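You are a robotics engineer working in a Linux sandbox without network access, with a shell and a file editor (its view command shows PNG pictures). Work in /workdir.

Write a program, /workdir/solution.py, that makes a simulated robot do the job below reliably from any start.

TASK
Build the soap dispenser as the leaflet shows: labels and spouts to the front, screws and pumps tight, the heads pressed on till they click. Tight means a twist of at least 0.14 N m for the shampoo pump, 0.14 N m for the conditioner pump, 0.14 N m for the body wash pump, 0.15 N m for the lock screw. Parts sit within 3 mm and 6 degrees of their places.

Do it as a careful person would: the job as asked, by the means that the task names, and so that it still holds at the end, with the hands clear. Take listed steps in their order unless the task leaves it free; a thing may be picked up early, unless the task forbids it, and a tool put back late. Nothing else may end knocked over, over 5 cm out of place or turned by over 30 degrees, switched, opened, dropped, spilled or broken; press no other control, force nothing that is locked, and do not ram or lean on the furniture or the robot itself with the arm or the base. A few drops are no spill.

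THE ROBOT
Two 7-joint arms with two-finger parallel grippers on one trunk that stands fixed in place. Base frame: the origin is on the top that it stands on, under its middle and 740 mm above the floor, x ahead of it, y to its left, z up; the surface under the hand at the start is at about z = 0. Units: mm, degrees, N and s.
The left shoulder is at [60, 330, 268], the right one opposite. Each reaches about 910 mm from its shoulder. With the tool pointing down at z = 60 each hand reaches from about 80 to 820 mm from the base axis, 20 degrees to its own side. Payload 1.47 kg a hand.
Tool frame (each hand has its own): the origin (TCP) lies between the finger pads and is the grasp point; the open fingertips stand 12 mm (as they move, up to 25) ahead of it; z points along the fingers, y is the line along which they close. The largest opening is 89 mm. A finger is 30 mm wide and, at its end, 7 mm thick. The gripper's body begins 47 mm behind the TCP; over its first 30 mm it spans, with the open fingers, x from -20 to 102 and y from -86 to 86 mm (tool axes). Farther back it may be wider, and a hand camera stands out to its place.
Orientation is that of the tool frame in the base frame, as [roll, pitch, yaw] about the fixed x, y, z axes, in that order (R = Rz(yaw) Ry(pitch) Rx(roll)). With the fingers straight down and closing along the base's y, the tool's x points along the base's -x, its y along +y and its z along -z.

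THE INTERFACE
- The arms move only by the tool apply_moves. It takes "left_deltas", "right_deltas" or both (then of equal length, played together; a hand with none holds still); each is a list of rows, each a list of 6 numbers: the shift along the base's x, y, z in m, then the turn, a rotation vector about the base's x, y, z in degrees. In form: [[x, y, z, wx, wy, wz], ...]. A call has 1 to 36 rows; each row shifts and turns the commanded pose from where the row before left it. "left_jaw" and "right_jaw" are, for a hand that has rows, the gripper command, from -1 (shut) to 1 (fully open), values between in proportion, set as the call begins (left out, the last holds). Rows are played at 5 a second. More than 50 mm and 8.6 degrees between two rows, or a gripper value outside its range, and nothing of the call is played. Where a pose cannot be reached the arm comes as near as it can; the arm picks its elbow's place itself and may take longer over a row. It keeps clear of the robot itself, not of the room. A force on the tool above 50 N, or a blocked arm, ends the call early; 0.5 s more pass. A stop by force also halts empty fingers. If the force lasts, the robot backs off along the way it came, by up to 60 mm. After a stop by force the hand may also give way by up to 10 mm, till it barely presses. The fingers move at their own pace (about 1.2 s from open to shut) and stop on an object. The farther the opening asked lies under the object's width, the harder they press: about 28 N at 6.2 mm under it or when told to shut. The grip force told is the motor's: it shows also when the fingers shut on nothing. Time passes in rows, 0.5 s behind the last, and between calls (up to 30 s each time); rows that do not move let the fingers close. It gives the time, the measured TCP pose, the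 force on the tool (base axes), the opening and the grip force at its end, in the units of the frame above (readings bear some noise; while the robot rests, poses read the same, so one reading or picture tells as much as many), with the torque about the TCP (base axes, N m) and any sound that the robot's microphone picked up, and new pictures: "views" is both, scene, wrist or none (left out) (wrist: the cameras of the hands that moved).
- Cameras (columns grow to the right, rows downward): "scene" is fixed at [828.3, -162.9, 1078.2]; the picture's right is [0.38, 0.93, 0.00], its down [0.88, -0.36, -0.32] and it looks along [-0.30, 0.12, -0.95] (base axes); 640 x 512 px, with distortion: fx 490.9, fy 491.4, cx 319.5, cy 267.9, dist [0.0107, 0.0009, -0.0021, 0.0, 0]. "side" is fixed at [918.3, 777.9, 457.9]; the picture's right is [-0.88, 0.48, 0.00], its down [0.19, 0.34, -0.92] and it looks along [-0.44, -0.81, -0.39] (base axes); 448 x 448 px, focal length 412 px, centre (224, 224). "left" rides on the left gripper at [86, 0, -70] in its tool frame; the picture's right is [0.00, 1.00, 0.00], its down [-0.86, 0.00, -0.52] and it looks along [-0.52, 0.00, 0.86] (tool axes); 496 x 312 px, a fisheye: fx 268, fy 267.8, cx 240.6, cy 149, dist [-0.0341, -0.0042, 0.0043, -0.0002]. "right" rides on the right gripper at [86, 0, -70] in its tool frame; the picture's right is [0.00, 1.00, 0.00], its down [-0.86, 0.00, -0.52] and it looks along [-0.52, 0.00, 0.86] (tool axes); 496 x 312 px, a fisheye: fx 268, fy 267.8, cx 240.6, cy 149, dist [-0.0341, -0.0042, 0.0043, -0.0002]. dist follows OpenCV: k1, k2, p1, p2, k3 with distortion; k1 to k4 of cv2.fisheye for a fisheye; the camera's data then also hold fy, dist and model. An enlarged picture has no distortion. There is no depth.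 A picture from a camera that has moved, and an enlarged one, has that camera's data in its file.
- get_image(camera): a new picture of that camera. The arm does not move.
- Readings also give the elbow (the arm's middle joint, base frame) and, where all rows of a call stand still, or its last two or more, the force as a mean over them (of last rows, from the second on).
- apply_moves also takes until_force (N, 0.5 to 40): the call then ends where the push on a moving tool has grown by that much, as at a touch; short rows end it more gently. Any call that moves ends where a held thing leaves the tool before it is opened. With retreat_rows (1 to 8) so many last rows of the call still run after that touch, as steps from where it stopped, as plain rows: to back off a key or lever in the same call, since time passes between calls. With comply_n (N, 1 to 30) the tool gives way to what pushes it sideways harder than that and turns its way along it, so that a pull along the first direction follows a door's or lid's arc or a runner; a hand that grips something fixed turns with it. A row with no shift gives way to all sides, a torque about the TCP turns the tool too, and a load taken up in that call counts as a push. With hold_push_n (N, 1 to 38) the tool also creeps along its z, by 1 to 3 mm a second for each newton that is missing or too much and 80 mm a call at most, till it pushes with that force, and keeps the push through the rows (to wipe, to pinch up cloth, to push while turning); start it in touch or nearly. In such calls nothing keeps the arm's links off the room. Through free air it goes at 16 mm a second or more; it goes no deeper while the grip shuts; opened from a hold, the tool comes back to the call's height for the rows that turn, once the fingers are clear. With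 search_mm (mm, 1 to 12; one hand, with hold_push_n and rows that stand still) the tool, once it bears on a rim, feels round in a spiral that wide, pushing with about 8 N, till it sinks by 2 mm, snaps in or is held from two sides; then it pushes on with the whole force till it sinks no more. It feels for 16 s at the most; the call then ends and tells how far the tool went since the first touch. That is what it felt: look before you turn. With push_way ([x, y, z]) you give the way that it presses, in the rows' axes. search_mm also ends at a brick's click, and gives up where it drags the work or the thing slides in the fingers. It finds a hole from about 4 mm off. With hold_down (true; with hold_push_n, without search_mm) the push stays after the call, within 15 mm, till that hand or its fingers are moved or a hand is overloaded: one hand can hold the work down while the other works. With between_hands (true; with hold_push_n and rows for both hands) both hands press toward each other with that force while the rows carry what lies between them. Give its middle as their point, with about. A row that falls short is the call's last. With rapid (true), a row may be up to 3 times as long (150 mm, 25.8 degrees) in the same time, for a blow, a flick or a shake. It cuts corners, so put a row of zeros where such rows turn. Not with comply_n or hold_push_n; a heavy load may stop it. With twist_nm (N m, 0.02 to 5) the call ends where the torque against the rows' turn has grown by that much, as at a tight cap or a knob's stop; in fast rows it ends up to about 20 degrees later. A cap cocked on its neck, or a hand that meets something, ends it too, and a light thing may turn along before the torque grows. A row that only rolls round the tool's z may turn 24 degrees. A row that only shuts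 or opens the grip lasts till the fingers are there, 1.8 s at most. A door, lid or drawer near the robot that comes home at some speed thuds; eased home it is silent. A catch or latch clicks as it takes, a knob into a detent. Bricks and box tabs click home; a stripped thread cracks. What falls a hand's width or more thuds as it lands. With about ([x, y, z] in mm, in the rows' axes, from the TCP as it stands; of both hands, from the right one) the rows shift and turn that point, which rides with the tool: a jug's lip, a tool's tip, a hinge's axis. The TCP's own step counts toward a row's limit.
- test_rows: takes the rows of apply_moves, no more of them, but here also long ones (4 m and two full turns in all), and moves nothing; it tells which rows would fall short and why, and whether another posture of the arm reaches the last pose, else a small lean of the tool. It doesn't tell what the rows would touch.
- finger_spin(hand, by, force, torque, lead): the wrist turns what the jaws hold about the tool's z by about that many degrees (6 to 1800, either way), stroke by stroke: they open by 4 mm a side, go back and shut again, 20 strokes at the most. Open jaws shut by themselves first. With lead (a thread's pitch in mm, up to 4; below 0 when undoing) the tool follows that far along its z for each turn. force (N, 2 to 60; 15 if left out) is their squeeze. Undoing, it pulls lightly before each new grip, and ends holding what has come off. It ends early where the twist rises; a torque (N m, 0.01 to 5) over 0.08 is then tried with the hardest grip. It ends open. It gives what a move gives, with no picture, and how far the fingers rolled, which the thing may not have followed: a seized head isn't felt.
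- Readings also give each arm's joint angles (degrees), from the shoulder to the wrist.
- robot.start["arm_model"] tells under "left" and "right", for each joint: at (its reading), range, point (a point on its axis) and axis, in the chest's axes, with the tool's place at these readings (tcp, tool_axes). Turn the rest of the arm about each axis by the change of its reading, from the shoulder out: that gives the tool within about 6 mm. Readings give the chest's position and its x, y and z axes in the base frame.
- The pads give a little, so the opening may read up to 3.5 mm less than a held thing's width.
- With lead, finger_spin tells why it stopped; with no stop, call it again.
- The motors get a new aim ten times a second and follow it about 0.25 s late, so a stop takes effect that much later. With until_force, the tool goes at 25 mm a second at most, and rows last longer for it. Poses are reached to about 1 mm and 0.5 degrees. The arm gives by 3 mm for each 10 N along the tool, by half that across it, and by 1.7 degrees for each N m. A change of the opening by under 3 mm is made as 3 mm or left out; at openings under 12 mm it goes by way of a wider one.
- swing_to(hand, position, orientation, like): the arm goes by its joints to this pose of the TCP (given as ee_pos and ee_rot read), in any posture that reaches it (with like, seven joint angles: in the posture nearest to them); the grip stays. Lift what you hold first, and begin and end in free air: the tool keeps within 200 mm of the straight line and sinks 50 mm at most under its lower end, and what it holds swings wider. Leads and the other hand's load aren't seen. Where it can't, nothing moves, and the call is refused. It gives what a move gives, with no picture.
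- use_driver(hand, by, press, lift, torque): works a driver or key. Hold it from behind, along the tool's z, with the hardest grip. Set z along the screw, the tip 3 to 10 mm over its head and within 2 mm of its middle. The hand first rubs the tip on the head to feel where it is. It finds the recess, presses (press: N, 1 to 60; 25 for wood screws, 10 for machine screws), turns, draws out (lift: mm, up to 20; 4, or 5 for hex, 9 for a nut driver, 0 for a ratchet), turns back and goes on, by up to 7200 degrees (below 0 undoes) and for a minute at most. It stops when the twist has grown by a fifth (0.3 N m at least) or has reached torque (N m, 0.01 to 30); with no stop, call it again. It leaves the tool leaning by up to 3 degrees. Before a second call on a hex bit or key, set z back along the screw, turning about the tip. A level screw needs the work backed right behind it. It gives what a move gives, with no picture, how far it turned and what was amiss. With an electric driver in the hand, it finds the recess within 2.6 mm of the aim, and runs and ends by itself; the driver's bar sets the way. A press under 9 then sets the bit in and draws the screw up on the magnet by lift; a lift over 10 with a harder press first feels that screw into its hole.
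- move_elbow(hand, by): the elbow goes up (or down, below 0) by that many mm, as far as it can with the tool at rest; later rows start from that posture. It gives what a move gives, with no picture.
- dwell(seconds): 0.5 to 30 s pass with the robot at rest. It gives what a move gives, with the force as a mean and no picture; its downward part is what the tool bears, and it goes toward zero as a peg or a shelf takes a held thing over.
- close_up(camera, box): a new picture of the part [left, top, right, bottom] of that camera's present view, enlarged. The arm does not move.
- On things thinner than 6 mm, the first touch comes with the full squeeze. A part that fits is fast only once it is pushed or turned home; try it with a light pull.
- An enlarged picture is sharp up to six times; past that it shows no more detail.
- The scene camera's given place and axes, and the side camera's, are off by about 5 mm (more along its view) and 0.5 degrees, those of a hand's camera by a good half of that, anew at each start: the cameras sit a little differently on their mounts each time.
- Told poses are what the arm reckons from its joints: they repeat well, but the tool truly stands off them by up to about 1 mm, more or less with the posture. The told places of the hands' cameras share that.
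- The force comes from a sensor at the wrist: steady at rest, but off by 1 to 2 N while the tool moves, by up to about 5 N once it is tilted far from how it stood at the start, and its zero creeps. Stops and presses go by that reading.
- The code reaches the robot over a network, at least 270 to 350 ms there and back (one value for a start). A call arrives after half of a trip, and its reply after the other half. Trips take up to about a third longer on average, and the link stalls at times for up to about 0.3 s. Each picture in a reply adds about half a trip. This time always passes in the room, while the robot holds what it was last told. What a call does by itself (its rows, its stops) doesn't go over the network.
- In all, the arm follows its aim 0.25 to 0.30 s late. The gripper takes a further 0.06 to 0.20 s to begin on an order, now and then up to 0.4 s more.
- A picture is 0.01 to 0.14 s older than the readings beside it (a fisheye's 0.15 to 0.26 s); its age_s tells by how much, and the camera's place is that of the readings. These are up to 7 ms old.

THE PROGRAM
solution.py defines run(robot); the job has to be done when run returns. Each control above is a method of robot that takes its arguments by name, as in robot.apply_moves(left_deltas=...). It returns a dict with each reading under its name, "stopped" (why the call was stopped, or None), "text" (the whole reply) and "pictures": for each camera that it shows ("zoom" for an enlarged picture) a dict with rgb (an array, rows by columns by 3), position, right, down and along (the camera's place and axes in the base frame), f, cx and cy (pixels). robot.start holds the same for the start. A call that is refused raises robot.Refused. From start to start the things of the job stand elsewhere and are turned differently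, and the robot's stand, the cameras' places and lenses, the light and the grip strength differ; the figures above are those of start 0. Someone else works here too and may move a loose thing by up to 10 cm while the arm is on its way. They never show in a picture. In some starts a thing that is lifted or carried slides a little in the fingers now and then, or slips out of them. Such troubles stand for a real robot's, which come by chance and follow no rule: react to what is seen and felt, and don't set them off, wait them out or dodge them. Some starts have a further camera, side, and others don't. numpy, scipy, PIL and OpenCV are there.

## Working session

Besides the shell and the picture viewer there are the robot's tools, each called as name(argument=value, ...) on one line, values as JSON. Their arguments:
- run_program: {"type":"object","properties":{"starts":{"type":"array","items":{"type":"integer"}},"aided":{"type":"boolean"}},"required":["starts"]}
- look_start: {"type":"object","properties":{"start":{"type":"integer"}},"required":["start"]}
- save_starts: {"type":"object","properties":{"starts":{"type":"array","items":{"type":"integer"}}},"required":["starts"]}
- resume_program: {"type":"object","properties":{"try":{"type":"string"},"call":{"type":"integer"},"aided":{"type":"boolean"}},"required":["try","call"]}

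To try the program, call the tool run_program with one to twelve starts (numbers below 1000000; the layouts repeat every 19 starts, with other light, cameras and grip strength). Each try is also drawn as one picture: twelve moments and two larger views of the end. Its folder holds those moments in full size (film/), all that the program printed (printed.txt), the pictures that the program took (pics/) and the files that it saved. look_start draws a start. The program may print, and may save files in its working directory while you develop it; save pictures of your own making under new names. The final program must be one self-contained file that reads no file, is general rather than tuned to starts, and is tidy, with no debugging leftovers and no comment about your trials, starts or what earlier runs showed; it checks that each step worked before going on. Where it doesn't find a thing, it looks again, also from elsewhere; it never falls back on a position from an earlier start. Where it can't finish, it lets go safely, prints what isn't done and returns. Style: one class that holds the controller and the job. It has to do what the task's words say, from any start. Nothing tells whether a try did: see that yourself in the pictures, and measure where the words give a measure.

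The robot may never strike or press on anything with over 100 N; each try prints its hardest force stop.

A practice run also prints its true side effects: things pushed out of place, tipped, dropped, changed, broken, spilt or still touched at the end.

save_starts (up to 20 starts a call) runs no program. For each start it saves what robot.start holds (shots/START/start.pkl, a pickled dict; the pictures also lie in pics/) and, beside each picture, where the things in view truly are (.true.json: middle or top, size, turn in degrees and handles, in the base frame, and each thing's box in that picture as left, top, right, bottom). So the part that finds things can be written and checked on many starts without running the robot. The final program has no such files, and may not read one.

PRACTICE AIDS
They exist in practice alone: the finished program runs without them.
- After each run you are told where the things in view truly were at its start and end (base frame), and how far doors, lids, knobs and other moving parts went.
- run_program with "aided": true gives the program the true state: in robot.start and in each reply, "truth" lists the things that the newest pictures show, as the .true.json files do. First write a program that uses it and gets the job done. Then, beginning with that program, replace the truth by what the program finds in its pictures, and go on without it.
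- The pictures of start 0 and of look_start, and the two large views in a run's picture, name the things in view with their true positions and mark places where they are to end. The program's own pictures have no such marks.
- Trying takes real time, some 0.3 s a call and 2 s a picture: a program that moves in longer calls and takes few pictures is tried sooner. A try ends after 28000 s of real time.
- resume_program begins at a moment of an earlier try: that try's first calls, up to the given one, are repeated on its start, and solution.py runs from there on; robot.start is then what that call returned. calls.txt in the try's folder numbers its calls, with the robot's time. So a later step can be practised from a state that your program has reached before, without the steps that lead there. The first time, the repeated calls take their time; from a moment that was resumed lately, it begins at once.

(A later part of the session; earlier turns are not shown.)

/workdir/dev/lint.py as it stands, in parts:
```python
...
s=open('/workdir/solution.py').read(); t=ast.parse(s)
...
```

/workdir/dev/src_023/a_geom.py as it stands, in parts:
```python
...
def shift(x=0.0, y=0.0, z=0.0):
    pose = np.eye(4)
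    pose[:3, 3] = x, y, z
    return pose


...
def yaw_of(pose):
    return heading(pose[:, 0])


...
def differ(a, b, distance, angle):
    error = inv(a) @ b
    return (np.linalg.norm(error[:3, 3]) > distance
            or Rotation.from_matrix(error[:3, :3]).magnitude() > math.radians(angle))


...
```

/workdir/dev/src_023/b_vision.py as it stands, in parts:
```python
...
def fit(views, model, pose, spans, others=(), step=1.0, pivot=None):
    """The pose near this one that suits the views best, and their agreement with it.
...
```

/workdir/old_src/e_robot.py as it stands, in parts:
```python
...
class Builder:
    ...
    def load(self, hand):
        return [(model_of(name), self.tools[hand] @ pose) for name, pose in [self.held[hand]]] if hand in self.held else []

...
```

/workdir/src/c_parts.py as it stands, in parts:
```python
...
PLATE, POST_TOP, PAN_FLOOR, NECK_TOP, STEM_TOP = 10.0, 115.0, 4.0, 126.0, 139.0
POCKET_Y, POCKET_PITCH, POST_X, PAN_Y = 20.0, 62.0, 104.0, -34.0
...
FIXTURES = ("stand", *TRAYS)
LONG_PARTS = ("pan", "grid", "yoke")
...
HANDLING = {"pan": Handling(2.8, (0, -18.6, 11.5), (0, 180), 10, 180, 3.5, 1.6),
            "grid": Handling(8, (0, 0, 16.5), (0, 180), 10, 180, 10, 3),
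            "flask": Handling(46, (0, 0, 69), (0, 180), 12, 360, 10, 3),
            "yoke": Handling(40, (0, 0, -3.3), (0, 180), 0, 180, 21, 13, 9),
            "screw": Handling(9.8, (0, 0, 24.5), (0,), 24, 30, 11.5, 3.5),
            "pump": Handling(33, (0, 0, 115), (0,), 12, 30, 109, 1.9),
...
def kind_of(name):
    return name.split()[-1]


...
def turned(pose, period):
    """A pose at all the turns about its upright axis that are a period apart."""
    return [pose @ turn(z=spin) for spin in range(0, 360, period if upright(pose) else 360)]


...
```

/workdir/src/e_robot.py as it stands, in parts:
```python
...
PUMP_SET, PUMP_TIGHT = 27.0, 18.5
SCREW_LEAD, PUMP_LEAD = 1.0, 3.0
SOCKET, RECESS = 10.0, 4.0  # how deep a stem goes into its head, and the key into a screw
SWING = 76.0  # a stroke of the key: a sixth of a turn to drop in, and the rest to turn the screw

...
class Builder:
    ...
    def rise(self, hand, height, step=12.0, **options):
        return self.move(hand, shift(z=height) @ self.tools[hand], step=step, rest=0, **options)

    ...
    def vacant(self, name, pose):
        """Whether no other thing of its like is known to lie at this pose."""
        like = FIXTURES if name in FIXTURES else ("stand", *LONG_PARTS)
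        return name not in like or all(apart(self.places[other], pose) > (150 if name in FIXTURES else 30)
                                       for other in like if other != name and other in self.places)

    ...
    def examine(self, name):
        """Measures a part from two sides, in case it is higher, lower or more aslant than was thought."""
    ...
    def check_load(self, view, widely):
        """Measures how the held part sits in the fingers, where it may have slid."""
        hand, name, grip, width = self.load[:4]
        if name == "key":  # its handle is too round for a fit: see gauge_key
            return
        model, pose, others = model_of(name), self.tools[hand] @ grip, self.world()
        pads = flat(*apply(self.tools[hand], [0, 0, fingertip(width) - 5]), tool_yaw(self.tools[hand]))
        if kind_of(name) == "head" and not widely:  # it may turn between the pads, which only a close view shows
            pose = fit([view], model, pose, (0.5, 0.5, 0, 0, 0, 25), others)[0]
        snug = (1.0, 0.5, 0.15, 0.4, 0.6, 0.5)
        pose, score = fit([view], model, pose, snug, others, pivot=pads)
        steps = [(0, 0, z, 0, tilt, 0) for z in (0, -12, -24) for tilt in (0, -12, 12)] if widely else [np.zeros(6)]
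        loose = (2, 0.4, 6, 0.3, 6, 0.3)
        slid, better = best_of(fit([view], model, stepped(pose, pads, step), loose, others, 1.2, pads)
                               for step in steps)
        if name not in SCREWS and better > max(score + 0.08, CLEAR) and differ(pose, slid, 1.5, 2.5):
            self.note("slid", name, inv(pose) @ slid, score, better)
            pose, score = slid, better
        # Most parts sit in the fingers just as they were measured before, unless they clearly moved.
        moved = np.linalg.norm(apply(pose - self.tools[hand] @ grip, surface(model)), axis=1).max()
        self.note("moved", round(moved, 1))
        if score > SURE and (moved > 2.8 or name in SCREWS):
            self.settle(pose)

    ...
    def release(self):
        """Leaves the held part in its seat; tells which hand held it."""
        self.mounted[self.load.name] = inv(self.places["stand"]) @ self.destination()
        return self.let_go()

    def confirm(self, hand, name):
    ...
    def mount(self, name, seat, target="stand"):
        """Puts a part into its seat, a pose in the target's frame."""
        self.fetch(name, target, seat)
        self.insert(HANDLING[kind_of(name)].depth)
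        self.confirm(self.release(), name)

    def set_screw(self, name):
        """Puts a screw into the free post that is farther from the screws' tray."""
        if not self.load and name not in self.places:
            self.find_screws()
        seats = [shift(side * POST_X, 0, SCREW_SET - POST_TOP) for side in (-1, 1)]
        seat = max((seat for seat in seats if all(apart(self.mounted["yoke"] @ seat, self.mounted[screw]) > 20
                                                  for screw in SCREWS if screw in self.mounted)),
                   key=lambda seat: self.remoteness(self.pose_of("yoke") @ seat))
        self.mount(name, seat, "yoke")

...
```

```bash
cd /workdir; sed -n 95,200p src/e_robot.py; echo ......; sed -n 546,660p src/e_robot.py
```

```text
        return not stopped

    def grips(self, hand, width):
        return abs(self.gap(hand) - width) <= (2 if width < 8 else 4)

    def move(self, hand, *poses, step=40.0, rate=8.4, rest=2, **options):
        """Goes through the poses in straight lines and rests."""
        rows, start = [], self.tools[hand]
        for pose in poses:
            way = pose[:3, 3] - start[:3, 3]
            twist = Rotation.from_matrix(pose[:3, :3] @ start[:3, :3].T).as_rotvec(degrees=True)
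            count = max(1, math.ceil(max(np.linalg.norm(way) / step, np.linalg.norm(twist) / rate)))
            rows += [np.append(way, twist) / count] * count
            start = pose
        return self.play(hand, rows + [np.zeros(6)] * rest, **options)

    def reach(self, hand, *poses, **options):
        """Goes through free air to the last of the poses, and makes sure that it got there."""
        for way in (poses, poses[-1:]):
            if not self.move(hand, *way, **options):
                raise Failed(f"the {hand} hand was stopped: {self.state['stopped']}")
            if not differ(self.tools[hand], poses[-1], 1, 0.5):
                return
        raise Failed(f"the {hand} hand does not reach {poses[-1][:3, 3].round()}")

    def rise(self, hand, height, step=12.0, **options):
        return self.move(hand, shift(z=height) @ self.tools[hand], step=step, rest=0, **options)

    def lower(self, hand, goal, force=4.0, step=1.5, beyond=2.0):
        """Goes down to a pose and a little farther, till it touches; gives how far above it that was."""
        self.move(hand, shift(z=-beyond) @ goal, step=step, rest=1, until_force=force)
        return self.reading(hand)[2, 3] - goal[2, 3]

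    def peck(self, hand, goal, spot, lift):
        """Goes up a little and down again to a spot beside the goal; gives how far above it that touched."""
        aim, height = shift(*apply(turn(z=tool_yaw(goal)), spot)) @ goal, self.tools[hand][2, 3] + lift
        self.move(hand, shift(z=lift) @ self.tools[hand], shift(z=height - aim[2, 3]) @ aim, step=3, rest=1)
        return self.lower(hand, aim, 3, step=1.0)

    def force(self, hand):
        return np.array(self.state[f"{hand}_wrist_force"])

    def sinking(self, hand, depth):
        """The shift of the aim that pushes the tool straight down, though the arm gives."""
        return apply(turn(z=bearing(hand, self.tools[hand])), (-DRIFT * depth, 0, -depth))

    def press(self, hand, force):
        """Presses straight down from a touch, till there is a click or with this force, and lets up."""
        self.play(hand, np.zeros((3, 6)))
        start, idle = self.tools[hand], self.force(hand)
        for _ in range(14):
            gone, push = (self.reading(hand) - start)[:3, 3], self.force(hand) - idle
            self.note("pressing", gone, push, self.clicked)
            if self.clicked or push[2] > force or gone[2] < -SOCKET - 3:
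                break
            aside = (0.1 * push - 0.6 * gone) * [1, 1, 0]
            self.move(hand, shift(*aside + self.sinking(hand, 3)) @ self.tools[hand], step=1.1, pressing=True)
        self.move(hand, shift(z=gone[2]) @ start, step=3)

    def jaws(self, hand, opening):
        self.play(hand, np.zeros((3, 6)), opening)

    def travel(self, hand, goal, opening=None, stay_high=False):
        """Goes to a pose over everything in the way, with the other arm aside."""
        for other in SIDES:
            if other != hand:
                self.park(other)
        self.cross(hand, goal, opening, stay_high)

    def berth(self, hand):
        return shift(330, 540 * SIDES[hand], 330) @ downward(38 * SIDES[hand])

    def park(self, hand):
        """Takes a hand aside, and unwinds its arm if that has flipped over."""
        if differ(self.tools[hand], self.berth(hand), 30, 20):
            self.cross(hand, self.berth(hand), stay_high=True)
        if np.abs(np.subtract(self.state[f"{hand}_joint angles"], POSTURE)).max() > 110:
            self.call("swing_to", hand=hand, position=self.state[f"{hand}_ee_pos"],
                      orientation=self.state[f"{hand}_ee_rot"], like=POSTURE)
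            self.tools[hand] = self.reading(hand)

    def cross(self, hand, goal, opening=None, stay_high=False):
        """Goes up, over and down to a pose, turning the way that suits the wrist."""
        self.raise_elbow(hand)
        start = self.tools[hand]
        wound = SIDES[hand] * self.state[f"{hand}_joint angles"][6]
        wound += wrap(wrist_turn(hand, start) - wound)
        spin = wrist_turn(hand, goal) - wound + wrap(bearing(hand, goal) - bearing(hand, start))
        lean = Rotation.from_matrix(start[:3, :3].T @ (turn(z=-spin) @ goal)[:3, :3]).as_rotvec(degrees=True)
        count = max(1, math.ceil(max(apart(start, goal) / 39, (abs(spin) + np.linalg.norm(lean)) / 8.2)))
        poses = []
        for share in np.linspace(0, 1, count + 1):
            pose = turn(z=share * spin) @ start @ turn(*(share * lean))
            pose[:3, 3] = start[:3, 3] + share * (goal[:3, 3] - start[:3, 3])
            poses.append(pose)
        needs = self.safe_heights(hand, poses, opening, CRUISE if apart(start, goal) > 90 else 0)
        arch = np.minimum(np.maximum.accumulate(needs), np.maximum.accumulate(needs[::-1])[::-1])
        for pose, height in zip(poses, arch):
            pose[2, 3] = height
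        self.reach(hand, *poses, *([] if stay_high else [goal]), step=48, opening=opening)

    def raise_elbow(self, hand):
        """Keeps the elbow over the arm's line, or the shoulder would wind itself up."""
        aside = apply(turn(z=-bearing(hand, self.tools[hand])), self.state[f"{hand}_elbow"] - shoulder(hand))[1]
        if abs(aside) > 85:
            self.call("move_elbow", hand=hand, by=100)
......

    def strains(self, name, options, poses, reliefs, above=0):
        """For each hand and hold, the least strain with the part at or above one of the poses, and that pose."""
        rise, lift = HANDLING[kind_of(name)].depth + 35 - above, shift(z=above)
        table = np.array([[strain(hand, lift @ pose @ hold.pose, hold.opening, rise, reliefs) for pose in poses]
                          for hand, hold in options])
        return table.min(1), [poses[index] for index in table.argmin(1)]

    def ease(self, name, pose, reliefs, dearest=np.inf):
        """The least strain with which a part at this pose can be gripped."""
        options = [(hand, hold) for hand in SIDES for hold in holds(kind_of(name)) if hold.cost < dearest]
        return self.strains(name, options, turned(pose, HANDLING[kind_of(name)].period), reliefs)[0].min()

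    def hindrance(self, name):
        """How hard it is to grip a part where it is; infinite if it is hemmed in."""
        return self.ease(name, self.places[name], self.reliefs(name)) if name in self.places else 0

    def tray_spots(self):
        return product(*(np.arange(low, high, 38) for low, high in self.area(*TRAYS, margin=-35)))

    def spare_places(self, name):
        """Poses on free floor in and between the trays at which a part may be set aside; each with its equals."""
        kind, near, places = kind_of(name), relief(self.world(name), 22), []
        period = HANDLING[kind].period
        for x, y in self.tray_spots():
            spot = shift(x, y, TRAY_FLOOR * self.on_tray((x, y, 0)))
            postures = [turned(pose, period) for pose in turned(spot, 30)[:period // 30] if kind not in ("pump", "key")]
            if not upright(self.places[name]) or name in SCREWS:
                postures += [[pose @ LYING[kind]] for pose in turned(spot, 30)]
            places += [poses for poses in postures
                       if ground(near, apply(poses[0], surface(model_of(name)))).max() <= spot[2, 3] + 1]
        if kind == "yoke":  # on its bearers
            places.append(turned(self.places["flask tray"] @ shift(z=PARTS[name].floor), period))
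        return places

    def plan(self, name, seats):
        """How to carry a part to one of its equal seats, setting it aside to grip it anew if need be.

        Gives the hand, the hold, the part's pose for it, where to carry it, and whether that is aside.
        """
        kind, reliefs = kind_of(name), self.reliefs(name)
        options = [(hand, hold) for hand in SIDES for hold in holds(kind)]
        takes, starts = self.strains(name, options, turned(self.places[name], HANDLING[kind].period), reliefs)
        costs, goals = self.strains(name, options, seats, reliefs, HANDLING[kind].glide)
        extras = np.array([hold.cost for _, hold in options])
        costs, aside = costs + extras, np.zeros(len(options), bool)
        if kind != "pump":  # a lying flask or screw is first stood up
            costs[[lean_of(hold.pose) < 155 or hold.cost >= MAKESHIFT for _, hold in options]] = np.inf
        if (takes + costs).min() == np.inf and takes.min() < np.inf:
            useful = np.flatnonzero((takes + extras <= np.sort(takes + extras)[:10].max()) & (takes < np.inf)
                                    | (costs < np.inf) | (extras < 0.5))
            options, starts, goals = ([each[index] for index in useful] for each in (options, starts, goals))
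            takes, extras, costs, aside = (each[useful] for each in (takes, extras, costs, aside))
            spare = [self.strains(name, options, poses, reliefs) for poses in self.spare_places(name)]
            table = np.array([strains + apart(poses[0], self.places[name]) / 800 for strains, poses in spare])
            table = table.reshape(-1, len(options))
            for _ in range(2):
                via = table + (table + costs).min(1, keepdims=True) + extras + 20
                for index in np.flatnonzero(via.min(0, initial=np.inf) < costs):
                    place = via[:, index].argmin()
                    costs[index], goals[index], aside[index] = via[place, index], spare[place][1][index], True
        best = np.argmin(takes + costs)
        self.note("plan", name, options[best], takes[best], costs[best], starts[best], goals[best], aside[best])
        if takes[best] + costs[best] == np.inf:
            raise Failed(f"there is no way to grip the {name}")
        hand, hold = options[best]
        if strain(hand, starts[best] @ hold.pose, opening_for(hold.width), 35, reliefs) < takes[best] + 0.3:
            hold = hold._replace(opening=opening_for(hold.width))
        return hand, hold, starts[best], goals[best], aside[best]

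    # ---- taking and placing

    def approach(self, name, seats, span):
        """Brings the hand that suits over a part and measures it within span; gives the score and the plan."""
        hand, hold, pose, goal, aside = self.plan(name, seats)
        self.places[name], model, tool = pose, model_of(name), pose @ hold.pose
        over = apply(pose, surface(model))[:, 2].max() + 25 - apply(tool, surface(gripper(hold.opening)))[:, 2].min()
        self.travel(hand, shift(z=over) @ tool, hold.opening)
        spin = 0 if HANDLING[kind_of(name)].period == 30 and upright(pose) else 5
        score = self.measure([self.look(hand, (model, pose), margin=11)], name, (span, span, 0, 0, 0, spin))
        return score * (apart(pose, self.places[name]) < 4), (hand, hold, over, goal, aside)

    def take(self, name, target, seat):
        """Picks a part up so that it can go to its seat, a pose in the target's frame."""
        frame = self.pose_of(target)
        seats = turned(frame @ seat, HANDLING[kind_of(name)].period)
        stray = not upright(self.places[name]) or name in SCREWS and self.places[name][2, 3] < 50
        score, plan = (0, None) if stray or self.hindrance(name) == np.inf else self.approach(name, seats, 8)
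        if score < CLEAR:
            self.find_again(name)
            for _ in range(3):
                lying = name == "yoke" or name in SCREWS and not upright(self.places[name])
                if lying and self.hindrance(name) == np.inf:
                    self.shove(name)
            plan = self.approach(name, seats, 1.5)[1]
        hand, hold, over, goal, aside = plan
        tool = self.places[name] @ hold.pose
        self.reach(hand, shift(z=over - 3) @ tool, shift(z=over - 18) @ tool, step=15, rest=0)
        if self.lower(hand, shift(z=3) @ tool, 6, step=5, beyond=0) > 3 or self.lower(hand, tool, 3, 1, beyond=0) > 2.5:
            raise Failed(f"the fingers met something over the {name}")
        self.jaws(hand, 0)
        if not self.grips(hand, hold.width):
            raise Failed(f"the fingers did not close on the {name}")
        origin = self.places.pop(name)
        self.load = Load(hand, name, inv(self.tools[hand]) @ origin, hold.width, origin,
                         *((None, goal) if aside else (target, inv(frame) @ goal)))
        if not self.rise(hand, 20, step=5, until_force=7):
            self.move(hand, tool, step=2)
            self.places[name] = origin
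            self.let_go()
            raise Failed(f"the {name} does not come free")
        if self.sunk(origin) > 30:
            self.rise(hand, self.sunk(origin) - 8)

    def pushes(self, name):
```

```bash
cd /workdir; sed -n 1060,1218p src/e_robot.py; sed -n 300,330p src/e_robot.py; grep -n -A22 "^Handling" src/c_parts.py; grep -n -B1 -A14 'kind == "yoke"' src/*.py | head -60
```

```text
            view = self.look(hand, (KEY_HOLDER, place), margin=12)
            place = best_of([(place, SURE), fit([view], KEY_HOLDER, place, (6, 6, 0, 0, 0, 1), [self.held()])])[0]
            self.reach(hand, self.tool_for(shift(z=depth + 16) @ place), step=10, rest=0)
            if self.peck_in(self.tool_for(shift(z=-2) @ place), depth / 3, tries=9):
                self.places["key"] = place
                self.let_go()
                return
            self.rise(hand, 30)
        raise Stuck("the key does not go into its holder")

    def put_back(self):
        """Returns what a hand holds to where it came from."""
        if self.load and self.load.name == "key":
            self.stow_key()
        elif self.load:
            self.set_down(self.load.origin)

    def lay_down(self):
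        """Lowers the held part onto free floor in the trays, as near as can be to where it came from."""
        hand, name, (model, pose), near = self.load.hand, self.load.name, self.held(), relief(self.world(), 22)
        pose = shift(*-pose[:2, 3], TRAY_FLOOR - apply(pose, surface(model))[:, 2].min()) @ pose
        place = min((shift(*spot) @ pose for spot in self.tray_spots()), key=lambda each: (
            max(TRAY_FLOOR + 1, ground(near, apply(each, surface(model))).max()), apart(each, self.load.origin)))
        self.travel(hand, self.tool_for(shift(z=30) @ place), stay_high=True)
        self.lower(hand, self.tool_for(place), step=3, beyond=6)
        self.places[name] = self.held()[1]
        self.let_go()
        print(f"The {name} could not be put back; it is laid down in a tray.")

    def fit_pump(self, colour):
        """Screws a pump into its flask."""
        name = f"{colour} pump"
        if name not in self.mounted:
            self.mount(name, shift(z=PUMP_SET - PLATE), f"{colour} flask")
        self.tighten(name, PUMP_TIGHT, self.spin)

    def press_top(self, name, force):
        """Presses on a head with the fingertips, which stand a little apart to keep it level."""
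        hold = Hold(grasp((0, 0, 23), 0, 0, 12), 12, 12, 0)
        hand, pose = self.upright_hand(name, hold), self.pose_of(name)
        tool = flat(*pose[:3, 3], bearing(hand, pose)) @ hold.pose
        self.travel(hand, shift(z=35) @ tool, hold.opening)
        self.reach(hand, shift(z=SOCKET + 4) @ tool, step=10)
        self.lower(hand, tool, 3)
        self.press(hand, force)
        self.reach(hand, shift(z=35) @ tool, step=10)
        self.confirm(hand, name)

    def press_head(self, colour):
        """Presses a head on its pump with the spout to the front: in the grip and, if need be, from above."""
        name, pump = f"{colour} head", f"{colour} pump"
        if name not in self.mounted:
            self.mounted[pump] = shift(*self.mounted[pump][:3, 3])
            self.fetch(name, pump, flat(0, 0, STEM_TOP - SOCKET, -90))
            self.clicked = False
            self.insert(SOCKET)
            self.press(self.load.hand, 30)
            self.confirm(self.release(), name)
        for force in (32, 40):
            if not self.clicked:
                self.press_top(name, force)
        if not self.clicked:
            raise Stuck(f"the {name} does not click")

    def steps(self):
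        """The steps in the leaflet's order."""
        yield Step(1, "finding the parts", None, self.survey)
        yield Step(2, "the drip pan", "pan", partial(self.mount, "pan", shift(0, PAN_Y, PLATE)))
        yield Step(3, "the drip grid", "grid", partial(self.mount, "grid", shift(0, PAN_Y, PLATE + PAN_FLOOR)))
        for k, colour in enumerate(COLOURS):
            pocket = shift((k - 1) * POCKET_PITCH, POCKET_Y, PLATE)
            yield Step(4, f"the {colour} flask", f"{colour} flask", partial(self.mount, f"{colour} flask", pocket))
        yield Step(5, "the yoke", "yoke", partial(self.mount, "yoke", shift(0, POCKET_Y, POST_TOP)))
        for screw in SCREWS:
            yield Step(6.1, f"the {screw}", screw, partial(self.set_screw, screw))
        for screw in SCREWS:
            yield Step(6.2, f"running down the {screw}", screw, partial(self.fasten, screw))
        yield Step(6.3, "tightening the screws", "key", self.lock_screws)
        yield Step(6.4, "putting back the key", "key", self.put_back)
        for colour in COLOURS:
            yield Step(7, f"the {colour} pump", f"{colour} pump", partial(self.fit_pump, colour))
        for colour in COLOURS:
            yield Step(8, f"the {colour} head", f"{colour} head", partial(self.press_head, colour))

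    def withdraw(self):
        """Takes the hands up from whatever they were at."""
        self.call("dwell", seconds=0.5)
        for hand in SIDES:
            self.tools[hand] = self.reading(hand)
            if not (self.load and self.load.hand == hand) and self.state[f"{hand}_gripper_force"] > 5:
                self.jaws(hand, opening_for(self.gap(hand)))
            if self.tools[hand][2, 3] < 260:
                self.rise(hand, 25, step=5, until_force=8)

    def recover(self, needed):
        """Looks over the table anew for all that is loose, and above all for the part that is needed."""
        views = self.overview()
        for name in PARTS:
            if name in self.places and name != needed:
                self.locate(views, name)
        if needed in SCREWS:
            self.places.pop(needed, None)
        elif needed not in self.mounted and not self.load:
            self.seek(views, needed)

    def attempt(self, step, lost):
        """Does a step, trying again where it goes wrong; tells whether it is done."""
        for attempt in range(ATTEMPTS):
            if self.wasted > PATIENCE:
                break
            began = self.state["t"]
            try:
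                if attempt:
                    self.withdraw()
                if lost and step.part:
                    self.recover(step.part)
                step.action()
                return True
            except (Failed, self.robot.Refused) as failure:
                print(f"{step.what}: {failure}")
                self.note("FAILED", step.what, failure)
                lost = not isinstance(failure, Stuck)
                self.wasted += self.state["t"] - began
        return False

    def clear(self):
        """Puts back or else lays down what a hand still holds, and takes the hands aside."""
        for put_away in (self.put_back, self.put_back, self.lay_down):
            try:
                self.withdraw()
                if self.load:
                    put_away()
                for hand in SIDES:
                    self.park(hand)
                return
            except (Failed, self.robot.Refused) as failure:
                print(f"clearing the hands: {failure}")

    def build(self):
        """Does the steps stage by stage; within a stage, parts that are easy to grip go first."""
        steps, failures = list(self.steps()), Counter()
        while steps:
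            step = min((step for step in steps if step.stage == steps[0].stage),
                       key=lambda step: (failures[step.what], np.floor(self.hindrance(step.part))))
            if failures[step.what] == ROUNDS:
                break
            if self.attempt(step, lost=failures[step.what] > 0):
                steps.remove(step)
                continue
            failures[step.what] += 1
            self.clear()
            if self.load or self.wasted > PATIENCE:
                break
        self.clear()
        print("Not done: " + ", ".join(step.what for step in steps) if steps else "The dispenser is built.")


def run(robot):
    Builder(robot).build()
        """The table as the scene camera sees it with both arms aside, in three enlarged views."""
        for hand in SIDES:
            self.park(hand)
        return [self.look("scene", ((Solid(420, 400, 1, 0, 100),), shift(510, y)), margin=0) for y in (-340, 0, 340)]

    def scout(self, area):
        """An area of the table as the hand cameras see it from high above."""
        (back, front), (right, left) = area
        views = []
        for y in np.linspace(right + 90, left - 90, math.ceil((left - right) / 240)):
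            pose = shift((back + front) / 2, y)
            views.append(self.look_from(self.nearer_hand(pose), 0, 90, 290, RIM, pose, 100))
        return views

    def find(self, views, name, part, area):
        """The best place for a thing in the views, and how well they bear it out."""
        model, fits = self.looks(name)[0], []
        if name in TRAYS:
            frames = [frame for each in search(views, part, area, self.tint, 3) for frame in turned(each, 90)]
        elif upright(part.posture):
            frames = search(views, part, area, self.tint, 7)
        else:
            frames = [each for each in search(views, part, area, self.tint, 25)
                      if any(in_sight(view, apply(each, [[0, 0, part.level]]), self.world(name))[0] for view in views)]
            frames = [frame for each in frames[:5] or [shift()] for frame in turned(each, 180)]
        if part.floor < POST_TOP:
            frames = [flat(*frame[:2, 3], part.floor * self.on_tray(frame[:3, 3]), yaw_of(frame)) for frame in frames]
        if name in self.places and upright(self.places[name]) == upright(part.posture):
            frames.append(self.places[name] @ inv(part.posture))
        for frame in frames:
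            if name in FIXTURES:
66:Handling = namedtuple("Handling", "width point yaws pitch period depth within glide", defaults=(0,))
67-HANDLING = {"pan": Handling(2.8, (0, -18.6, 11.5), (0, 180), 10, 180, 3.5, 1.6),
68-            "grid": Handling(8, (0, 0, 16.5), (0, 180), 10, 180, 10, 3),
69-            "flask": Handling(46, (0, 0, 69), (0, 180), 12, 360, 10, 3),
70-            "yoke": Handling(40, (0, 0, -3.3), (0, 180), 0, 180, 21, 13, 9),
71-            "screw": Handling(9.8, (0, 0, 24.5), (0,), 24, 30, 11.5, 3.5),
72-            "pump": Handling(33, (0, 0, 115), (0,), 12, 30, 109, 1.9),
73-            "head": Handling(22, (0, 0, 8.5), (0, -15, 15, 180, 165, 195), 10, 360, 10, 1),
74-            "key": Handling(17.5, (0, 0, 86), (0,), 24, 180, 4, 2)}
75-
76-# Long parts go in tipped by an angle about an edge this far from their middle. The edge is that
77-# of holes (way 1) or the part's own (way -1). With a slope, the end so far from the middle goes first.
78-Tipping = namedtuple("Tipping", "angle edge way slope end")
79-TIPPING = {"grid": Tipping(12, 16, -1, 4, 81), "yoke": Tipping(20, 13.5, 1, 0, 0)}
80-
81-
82-def kind_of(name):
83-    return name.split()[-1]
84-
85-
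86-def model_of(name):
87-    return SCREW if name in SCREWS else PARTS[name].model
88-
src/c_parts.py-153-                   for yaw, way in ((0, 1), (180, -1)) for pitch in (38, 45, 52, 75, 90) for raised in (2, 8)]
src/c_parts.py:154:    if kind == "yoke":  # less deep or toward an end, to fetch it from where it has fallen
src/c_parts.py-155-        result += [Hold(grasp((0, 0, z), yaw, 0, width), width, 48, z / 2) for yaw in yaws for z in (2, 6.2)]
src/c_parts.py-156-        result += [Hold(grasp((way * along, 0, 6.2), yaw, 0, width), width, 48, MAKESHIFT + along / 20)
src/c_parts.py-157-                   for yaw in yaws for way in (-1, 1) for along in (25, 50, 75)]
src/c_parts.py-158-    if kind == "head":  # with the fingers' lower corners, end to end or rolled, to fetch it from beside something tall
src/c_parts.py-159-        result += [Hold(grasp(point, yaw, way * pitch, width, -way * CORNER), width, opening_for(width), 1)
src/c_parts.py-160-                   for yaw in yaws for way in (-1, 1) for pitch in (28, 45)]
src/c_parts.py-161-        result += [Hold(grasp((17.5, 0, 9), yaw, pitch, 57, -np.sign(pitch) * CORNER), 57, 65, MAKESHIFT)
src/c_parts.py-162-                   for yaw in (90, 270) for pitch in (0, -15, 15, -30, 30)]
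src/c_parts.py-163-        result += [Hold(grasp((0, 0, 7.5), yaw, 0, width, roll=roll), width, opening_for(width), MAKESHIFT + 1)
src/c_parts.py-164-                   for yaw in (0, 180) for roll in (-18, 18)]
src/c_parts.py-165-    if kind == "screw":
src/c_parts.py-166-        # A lying screw is pinched with the fingers' lower corners: across its head or from end to end.
src/c_parts.py-167-        head, middle = (8.7, 0, 5.7), (0, 0, 5.7)
src/c_parts.py-168-        lying = [(head, 180, pitch, width, -CORNER, 0) for pitch in (45, 52)]
--
src/e_robot.py-576-                       if ground(near, apply(poses[0], surface(model_of(name)))).max() <= spot[2, 3] + 1]
src/e_robot.py:577:        if kind == "yoke":  # on its bearers
src/e_robot.py-578-            places.append(turned(self.places["flask tray"] @ shift(z=PARTS[name].floor), period))
src/e_robot.py-579-        return places
src/e_robot.py-580-
src/e_robot.py-581-    def plan(self, name, seats):
src/e_robot.py-582-        """How to carry a part to one of its equal seats, setting it aside to grip it anew if need be.
src/e_robot.py-583-
src/e_robot.py-584-        Gives the hand, the hold, the part's pose for it, where to carry it, and whether that is aside.
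src/e_robot.py-585-        """
src/e_robot.py-586-        kind, reliefs = kind_of(name), self.reliefs(name)
src/e_robot.py-587-        options = [(hand, hold) for hand in SIDES for hold in holds(kind)]
src/e_robot.py-588-        takes, starts = self.strains(name, options, turned(self.places[name], HANDLING[kind].period), reliefs)
src/e_robot.py-589-        costs, goals = self.strains(name, options, seats, reliefs, HANDLING[kind].glide)
src/e_robot.py-590-        extras = np.array([hold.cost for _, hold in options])
src/e_robot.py-591-        costs, aside = costs + extras, np.zeros(len(options), bool)
```

```bash
cd /workdir; python3 - <<'E'
p='src/e_robot.py'; s=open(p).read()
def rep(a,b):
    global s
    assert s.count(a)==1,(a,s.count(a)); s=s.replace(a,b)
rep('''SCREW_LEAD, PUMP_LEAD = 1.0, 3.0
''','''SCREW_LEAD, PUMP_LEAD = 1.0, 3.0
YOKE_SEAT = shift(0, POCKET_Y, POST_TOP)
''')
rep('''yaw_of(frame)) for frame in frames]
        if name in self.places and upright''','''yaw_of(frame)) for frame in frames]
        else:  # the yoke may lie on the necks, or have dropped over them
            frames.append(self.places["stand"] @ YOKE_SEAT)
        if name in self.places and upright''')
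rep('''        """Whether no other thing of its like is known to lie at this pose."""
        like = FIXTURES if name in FIXTURES else ("stand", *LONG_PARTS)
''','''        """Whether no other thing of its like is known to lie at this pose."""
        like = FIXTURES if name in FIXTURES else ("stand", *LONG_PARTS) if pose[2, 3] < POST_TOP / 2 else ()
''')
rep('''            pose = fit([view], model, pose, (0.5, 0.5, 0, 0, 0, 25), others)[0]
''','''            for _ in range(2):
                pose = fit([view], model, pose, (0.5, 0.5, 0, 0, 0, 25), others)[0]
''')
rep('''        """Leaves the held part in its seat; tells which hand held it."""
''','''        """Leaves the held part in its seat; tells which hand held it."""
        if HANDLING[kind_of(self.load.name)].glide:  # the opening fingers would drag what they bear on
            self.rise(self.load.hand, 3, step=3)
''')
rep('''    def set_screw(self, name):''','''    def mount_yoke(self):
        """Puts the yoke over the flasks' necks, unless it has dropped there."""
        if "yoke" in self.places and self.places["yoke"][2, 3] > POST_TOP / 2:
            self.examine("yoke")
            for seat in turned(YOKE_SEAT, 180):
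                if not differ(self.places["yoke"], self.places["stand"] @ seat, 4.5, 3):
                    del self.places["yoke"]
                    self.mounted["yoke"] = seat
                    return
        self.mount("yoke", YOKE_SEAT)

    def set_screw(self, name):''')
rep('''partial(self.mount, "yoke", shift(0, POCKET_Y, POST_TOP)))''','''self.mount_yoke)''')
open(p,'w').write(s)
E
grep -n -A8 "^FALLEN" src/c_parts.py; grep -n -A8 "^def differ\|^def turned\|^def apart" src/a_geom.py; grep -n "floor" src/c_parts.py | head; ls runs/024_start237 | head -20; ls runs/024_start237/pics | tail -30; cat build.sh; sed -n 1,60p dev/headchk.py
```

```text
52:FALLEN = {f"{colour} {kind}": Part(model, TRAY_FLOOR, level, 360, colour, LYING[kind])
53-          for colour in COLOURS for kind, model, level in (("flask", FLASK, 42), ("pump", PUMP, 16))}
54:FALLEN["yoke"] = PARTS["yoke"]._replace(floor=PLATE + NECK_TOP)
55-TRAYS = ("pump tray", "flask tray")
56-FIXTURES = ("stand", *TRAYS)
57-LONG_PARTS = ("pan", "grid", "yoke")
58-SCREWS = ("first screw", "second screw")
59-TABLE = ((250, 760), (-600, 600))
60-
61-# The fingers close on this width, with the middle of their ends at this point, turned by one of
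62-# the yaws and leaning by up to pitch. Period: the turn that does not matter to the part's seat.
67:def apart(a, b):
68-    """The distance of two poses, seen from above."""
69-    return float(np.linalg.norm(a[:2, 3] - b[:2, 3]))
70-
71-
72:def differ(a, b, distance, angle):
73-    error = inv(a) @ b
74-    return (np.linalg.norm(error[:3, 3]) > distance
75-            or Rotation.from_matrix(error[:3, :3]).magnitude() > math.radians(angle))
76-
77-
78-def downward(yaw, pitch=0.0):
79-    """The tool pointing down with its camera toward yaw; pitch swings the fingers that way."""
80-    return turn(z=yaw) @ turn(x=180) @ turn(y=pitch)
44:Part = namedtuple("Part", "model floor level period colour posture", defaults=(None, np.eye(4)))
54:FALLEN["yoke"] = PARTS["yoke"]._replace(floor=PLATE + NECK_TOP)
151:    if kind in ("flask", "pump"):  # aslant to lift it from its side, or square to turn it round on the floor
calls.txt
film
film.png
fit000.jpg
fit001.jpg
fit002.jpg
fit003.jpg
fit004.jpg
fit005.jpg
fit006.jpg
fit007.jpg
fit008.jpg
fit009.jpg
fit010.jpg
fit011.jpg
fit012.jpg
fit013.jpg
fit014.jpg
fit015.jpg
fit016.jpg
187_zoom.json
187_zoom.png
188_zoom.json
188_zoom.png
189_zoom.json
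189_zoom.png
192_zoom.json
192_zoom.png
194_zoom.json
194_zoom.png
195_zoom.json
195_zoom.png
198_zoom.json
198_zoom.png
199_zoom.json
199_zoom.png
200_zoom.json
200_zoom.png
201_zoom.json
201_zoom.png
202_zoom.json
202_zoom.png
203_zoom.json
203_zoom.png
207_zoom.json
207_zoom.png
209_zoom.json
209_zoom.png
210_zoom.json
210_zoom.png
#!/bin/bash
# ./build.sh            final program;  ./build.sh dev/tN.py   with harness and test script
cd /workdir
if [ -z "$1" ]; then cat src/*.py | python3 -c "
import sys,re
s=sys.stdin.read()
s=s.replace('    def note(self, *arguments):\n        pass\n\n','')
s=re.sub(r'(?m)^ *self\.note\(.*\n','',s)
s=re.sub(r'\n{4,}','\n\n\n',s)
sys.stdout.write(s)" > solution.py; python3 dev/lint.py; else cat src/*.py dev/harness.py "$1" > solution.py; fi
python3 -m py_compile solution.py && (python3 -m pyflakes solution.py 2>/dev/null | grep -v "imported but\|redefinition" | head; true)
exec(open('/workdir/dev/s3.py').read().split("if __name__")[0])
import json
for s in (226,209,211,215,216,217,218,219,223,224,225):
    S=true_places(s%19)['stand']; V=[]
    for f in sorted(glob.glob(f'/workdir/runs/023_start{s}/pics/*.png'))[-20:]:
        d=json.load(open(f[:-4]+'.json')); d['rgb']=cv2.imread(f)[...,::-1]; V.append((f[-14:-4],d,camera_pose(d)@inv(CAMERA)))
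    for k,c in enumerate(COLOURS):
        seat=S@flat((k-1)*62,20,147.5,-90); mine=[v for v in V if apart(v[2],seat)<22 and 160<v[2][2,3]<240][-3:]; out=[]
        for (f,d,T),up,span in zip(mine,(45,14,0),(25,25,45)):
            if 'zoom' in f: d=shrunk(d,np.linalg.norm(seat[:3,3]+[0,0,up]-camera_pose(d)[:3,3])/d['f']/0.12)
            v=make_view(d,np.eye(4),[(grown(gripper(22 if up else 32)[:-2],1.2),T)])
            p=fit([v],HEAD[:2],shift(z=up)@seat,(5,5,2,0,0,0))[0]
            if s==226 and k==1 and up==14: p=p@turn(z=-30)
            s0=agreement([v],HEAD,p); q,sc=fit([v],HEAD,p,(.5,.5,0,0,0,span) if up else (3,3,2,0,0,span))
            out.append(f'{f} {s0:.2f}->{sc:.2f} spin {wrap(yaw_of(q)-yaw_of(seat)):+.0f}')
        print(s,c,' | '.join(out),flush=True)
```

```bash
cd /workdir; cat dev/mt14.py; sed -n 1,200p dev/mock.py | cut -c1-200; grep -rl -i "dropped" runs/024_start2*/*.txt | head; nproc
```

```text
exec(open('/workdir/dev/mock.py').read().split("if __name__=='__main__':")[0])
def log(*a): print('  ',*a)
def xyzw(p): return np.array([*p[:3,3],yaw_of(p),lean_of(p)]).round()
class Dev(MB):
    truth={}
    def only(self,*words):
        all_=list(Builder.steps(self)); self.steps=lambda:[s for s in all_ if any(w in s.what for w in words)]; self.build(); del self.steps
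    def note(self,w,*a):
        if w=='shove': print('   SHOVE',round(a[0],1),a[1],xyzw(a[3]),'by',(a[4]-a[3])[:2,3].round())
        else: MB.note(self,w,*a)
    def find_again(self,name):
        if self.shoving: self.TP[name]=self.places[name]
        MB.find_again(self,name)
    shoving=False
    def shove(self,name): self.shoving=True; t=time.time(); MB.shove(self,name); self.shoving=False; print('   cpu',round(time.time()-t))
exec(open('/workdir/dev/t14.py').read().split('@guarded')[0])
class M(T14):
    def dropped(self,p):
        R=relief(self.world(),0); self.TP['yoke']=shift(z=ground(R,apply(p,surface(YOKE))).max())@p; print('   lands',xyzw(self.TP['yoke']))
    def trial(self):
        self.places.update(self.TP)
        for k,c in enumerate(COLOURS): del self.places[c+' flask']; self.mounted[c+' flask']=shift((k-1)*62,20,10)
        self.home=self.places['yoke']; self.only('yoke'); self.places['yoke']=self.pose_of('yoke'); del self.mounted['yoke']; self.drop=self.CASES[self.case]; self.only('yoke')
for s in map(int,sys.argv[1:]):
    print('==',s); r=Mock(s); B=b=M(r); r.b=b; b.case=s; b.plans=[]; b.TP=true_places(s); b.TS=[]; b.trial(); print(b.plans,r.low,round(r.t),flush=True)
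exec(open('/workdir/dev/s3.py').read().split("if __name__")[0])
LY={2:(-5,-124,0),18:(1,-126,180),8:(-3,-91,180),14:(29,-91,15),15:(-23,-99,85),3:(30,-159,120)}
def true_screws(s,A):
    out=[]
    for x in truth(s)['lock screw']:
        if x['tilt']>45:
            a=LY[s]; out.append(A@flat(a[0],a[1],4 if a[1]>-140 else 0,a[2])@LYING["screw"])
        else: out.append(shift(*x['centre'][:2],4))
    if len(out)<2: out.append(A@shift(-2,-108,4))
    return out
class Refused(Exception): pass
class Mock:
    Refused=Refused
    def __init__(self,s):
        self.start=pickle.load(open(f'/workdir/shots/{s}/start.pkl','rb')); self.st=dict(self.start); self.t=0; self.calls=0; self.pics=0; self.low=(99,)
        self.T={}
        for h in SIDES:
            p=shift(*self.st[h+'_ee_pos']); p[:3,:3]=Rotation.from_euler('xyz',self.st[h+'_ee_rot'],degrees=True).as_matrix(); self.T[h]=p
        self.j7={h:self.st[h+'_joint angles'][6] for h in SIDES}; self.maxj=0; self.jw=''; self.far=0
    def reply(self,stopped=None):
        r=dict(self.st); self.calls+=1
        for h,p in self.T.items():
            r[h+'_ee_pos']=p[:3,3].tolist(); r[h+'_ee_rot']=Rotation.from_matrix(p[:3,:3]).as_euler('xyz',degrees=True).tolist()
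            r[h+'_joint angles']=POSTURE[:6]+[self.j7[h]]; r[h+'_elbow']=shoulder(h)+[0,0,200]
        r['stopped']=stopped; r['t']=self.t; return r
    def apply_moves(self,**a):
        for h in SIDES:
            if h+'_deltas' in a:
                rows=np.array(a[h+'_deltas']); assert len(rows)<=36; self.t+=len(rows)*.2+.9
                assert np.linalg.norm(rows[:,:3],axis=1).max()<=.05 and np.linalg.norm(rows[:,3:],axis=1).max()<=(24 if not rows[:,3:5].any() else 8.6),rows
                if h+'_jaw' in a:
                    g=44.5*(a[h+'_jaw']+1); self.st[h+'_finger_gap']=g if g>1 else self.b.lasthold.width; self.st[h+'_gripper_force']=0 if g>1 else 28
                b=self.b; skip=b.touching
                R=relief(b.world(skip),0); gp=surface(gripper(round(self.st[h+'_finger_gap'])))
                if a.get('until_force',0)>=18: rows=rows[:3]
                if a.get('until_force',0)==3 and 'running' in b.what: rows=rows[:-5]
                if a.get('until_force',0)==3 and 'tighten' in b.what and b.load: rows=rows[:-7]
                ab=self.T[h][:3,3]+a['about'] if 'about' in a else None
                for r in rows:
                    p=self.T[h]; c=p[:3,3] if ab is None else ab; q=shift(*(c+1000*r[:3]))@turn(*r[3:])@shift(*-c)@p
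                    self.j7[h]+=SIDES[h]*wrap(wrist_turn(h,q)-wrist_turn(h,p)); self.T[h]=q; self.maxj=max(self.maxj,abs(self.j7[h])); self.jw=b.what if abs(self.j7[h])==self.maxj else self.jw
                    if 'until_force' in a: self.t+=max(0,np.linalg.norm(r[:3])*1000/25-.2)
                    self.low=min(self.low,(round(headroom(R,apply(q,gp)).min(),1),b.what,self.calls))
                    d=np.linalg.norm(arm_line(h,q)[0]-shoulder(h))
                    if d>642: print('   stretch',round(d),b.what,q[:3,3].round())
                    self.far=max(self.far,d)
        r=self.reply('torque' if 'twist_nm' in a and (self.calls%3==0 or 'tighten' in b.what) or a.get('until_force',0)>=18 else None)
        if a.get('until_force',0)>=28: r['heard']='snap'
        return r
    def finger_spin(self,hand,by,lead,**a):
        self.T[hand]=shift(z=-3*lead)@self.T[hand]; self.t+=65; return self.reply('the torque asked' if lead<.3 or lead>2 else None)
    def move_elbow(self,**a): return self.reply()
    def dwell(self,**a): return self.reply()
    def use_driver(self,**a): self.t+=30; return self.reply()
def fit(views,model,pose,*a,**k): return pose,np.float64(.9)
def refine(views,model,pose,*a,**k): return pose
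def agreement(*a,**k): return .9
def dark_spots(views,area,near,reach,others,tint): return np.array([apply(p,[0,0,12]) for p in B.TS if p[2,3]<50]+[[500,300,17.]])
def fit_screw(views,spot,others):
    p=min(B.TS,key=lambda p:apart(p@shift(z=12),spot)); return p,np.float64(.8 if apart(p@shift(z=12),spot)<16 else .2)
def shows_label(view,pose): return not differ(pose,B.TP[B.touching],5,10)
def bright_tip(view,key): return (.2,.1),1.
def colour_share(*a): return 1.
def in_sight(view,points,others=()): return np.ones(len(points),bool)
def search(views,part,area,tint,keep):
    n=[k for k in PARTS if PARTS[k].model==part.model and PARTS[k].colour==part.colour][0]; p=B.TP[n]
    return [p@inv(part.posture)] if upright(p)==upright(part.posture) else [shift(1,1)]
class MB(Builder):
    touching=None; what=''; drops={}
    def look(self,*a,**k): self.robot.pics+=1; self.robot.t+=.6; return {}
    def survey(self):
        self.overview(); self.places.update(self.TP)
        for hand in SIDES:
            stand=self.places['stand']
            for spin,height in((-115,175),(-40,215),(40,165),(115,190)): self.look_from(hand,bearing(hand,stand)+spin,40,height,STAND,stand,10)
    def find(self,views,name,part,area):
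        Builder.find(self,views,name,part,area); p=self.TP[name]
        return p,np.float64(.8 if upright(p)==upright(part.posture) else .3)
    def face_front(self,name): self.touching=name; Builder.face_front(self,name)
    def take(self,name,*a):
        self.touching=name; Builder.take(self,name,*a)
        if name in SCREWS: self.TS=[p for p in self.TS if apart(p,self.load.origin)>5]
        if name in self.drops:
            self.TP[name]=self.drops.pop(name)(self,name); self.robot.st[self.load.hand+'_finger_gap']=0.; self.rise(self.load.hand,10)
    def set_down(self,place):
        name=self.load.name; Builder.set_down(self,place); self.TP[name]=place
        if name in SCREWS: self.TS.append(place)
    def tighten(self,name,*a): self.touching=name; self.lasthold=holds(kind_of(name))[0]; Builder.tighten(self,name,*a)
    def peck(self,hand,goal,spot,lift):
        if spot[1]==3.5: self.move(hand,shift(z=10)@goal); self.state['stopped']='touch'; return 10.2
        r=Builder.peck(self,hand,goal,spot,lift); return r+12 if spot[1]==5.5 else r+8*('head' in self.load.name)
    def press(self,hand,force): Builder.press(self,hand,force); self.clicked=True
    def attempt(self,st,lost): self.what=st.what; return Builder.attempt(self,st,lost)
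    def shove(self,name): self.touching=name; self.pre=self.places[name]; Builder.shove(self,name)
    def note(self,w,*a):
        if w=='shove':
            cost,hand,gap,st,en=a
            if cost<np.inf: d=en[:3,3]-st[:3,3]; d*=1-4/np.linalg.norm(d); self.TS=[shift(*d)@p if apart(p,self.pre)<3 else p for p in self.TS]; self.plans.append(f'SHOVE{hand[0]}{180-lean_of(st):.0f}
        if w=='plan':
            name,(hand,hold),take,cost,start,goal,aside=a; self.lasthold=hold
            tool=start@hold.pose
            self.plans.append(f"{''.join(x[0] for x in name.split()) if ' ' in name else name[:2]}:{hand[0]}{180-lean_of(tool):.0f}/{take:.1f}+{cost:.1f}"+('*' if aside else '')+(f'@{goal[:2,3].round(
rng=np.random.default_rng(int(os.environ.get('SEED',0)))
def fallen(b,name):
    R=relief(b.world(name),2)
    while True:
        x,y=b.places['stand'][:2,3]+rng.uniform(-1,1,2)*(150,330); z=4*b.on_tray((x,y,0)); p=flat(x,y,z,rng.uniform(0,360))@LYING[kind_of(name)]
        if x>b.places['stand'][0,3]-110 and ground(R,apply(p,surface(model_of(name)))).max()<=z+.5: b.plans.append(f'DROP{x:.0f},{y:.0f},{heading(p[:,2]):.0f}/9'); return p
if __name__=='__main__':
  for s in map(int,sys.argv[1:]):
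    t=time.time(); r=Mock(s); B=b=MB(r); r.b=b; b.drops={n:fallen for n in os.environ.get('DROP','').split(',') if n}; b.plans=[]; b.TP=true_places(s); b.TS=true_screws(s,b.TP['pump tray'])
    import io,contextlib; o=io.StringIO()
    with contextlib.redirect_stdout(o): b.build()
    L=list(dict.fromkeys(l[:90] for l in o.getvalue().split('\n') if l and 'is built' not in l)); print(s,*L[:3],f't{r.t:.0f} calls{r.calls} pics{r.pics} j7 {r.maxj:.0f} {r.jw[-12:]} far{r.far:.0f} lo
runs/024_start230/log.txt
runs/024_start230/printed.txt
runs/024_start243/log.txt
runs/024_start243/printed.txt
2
```

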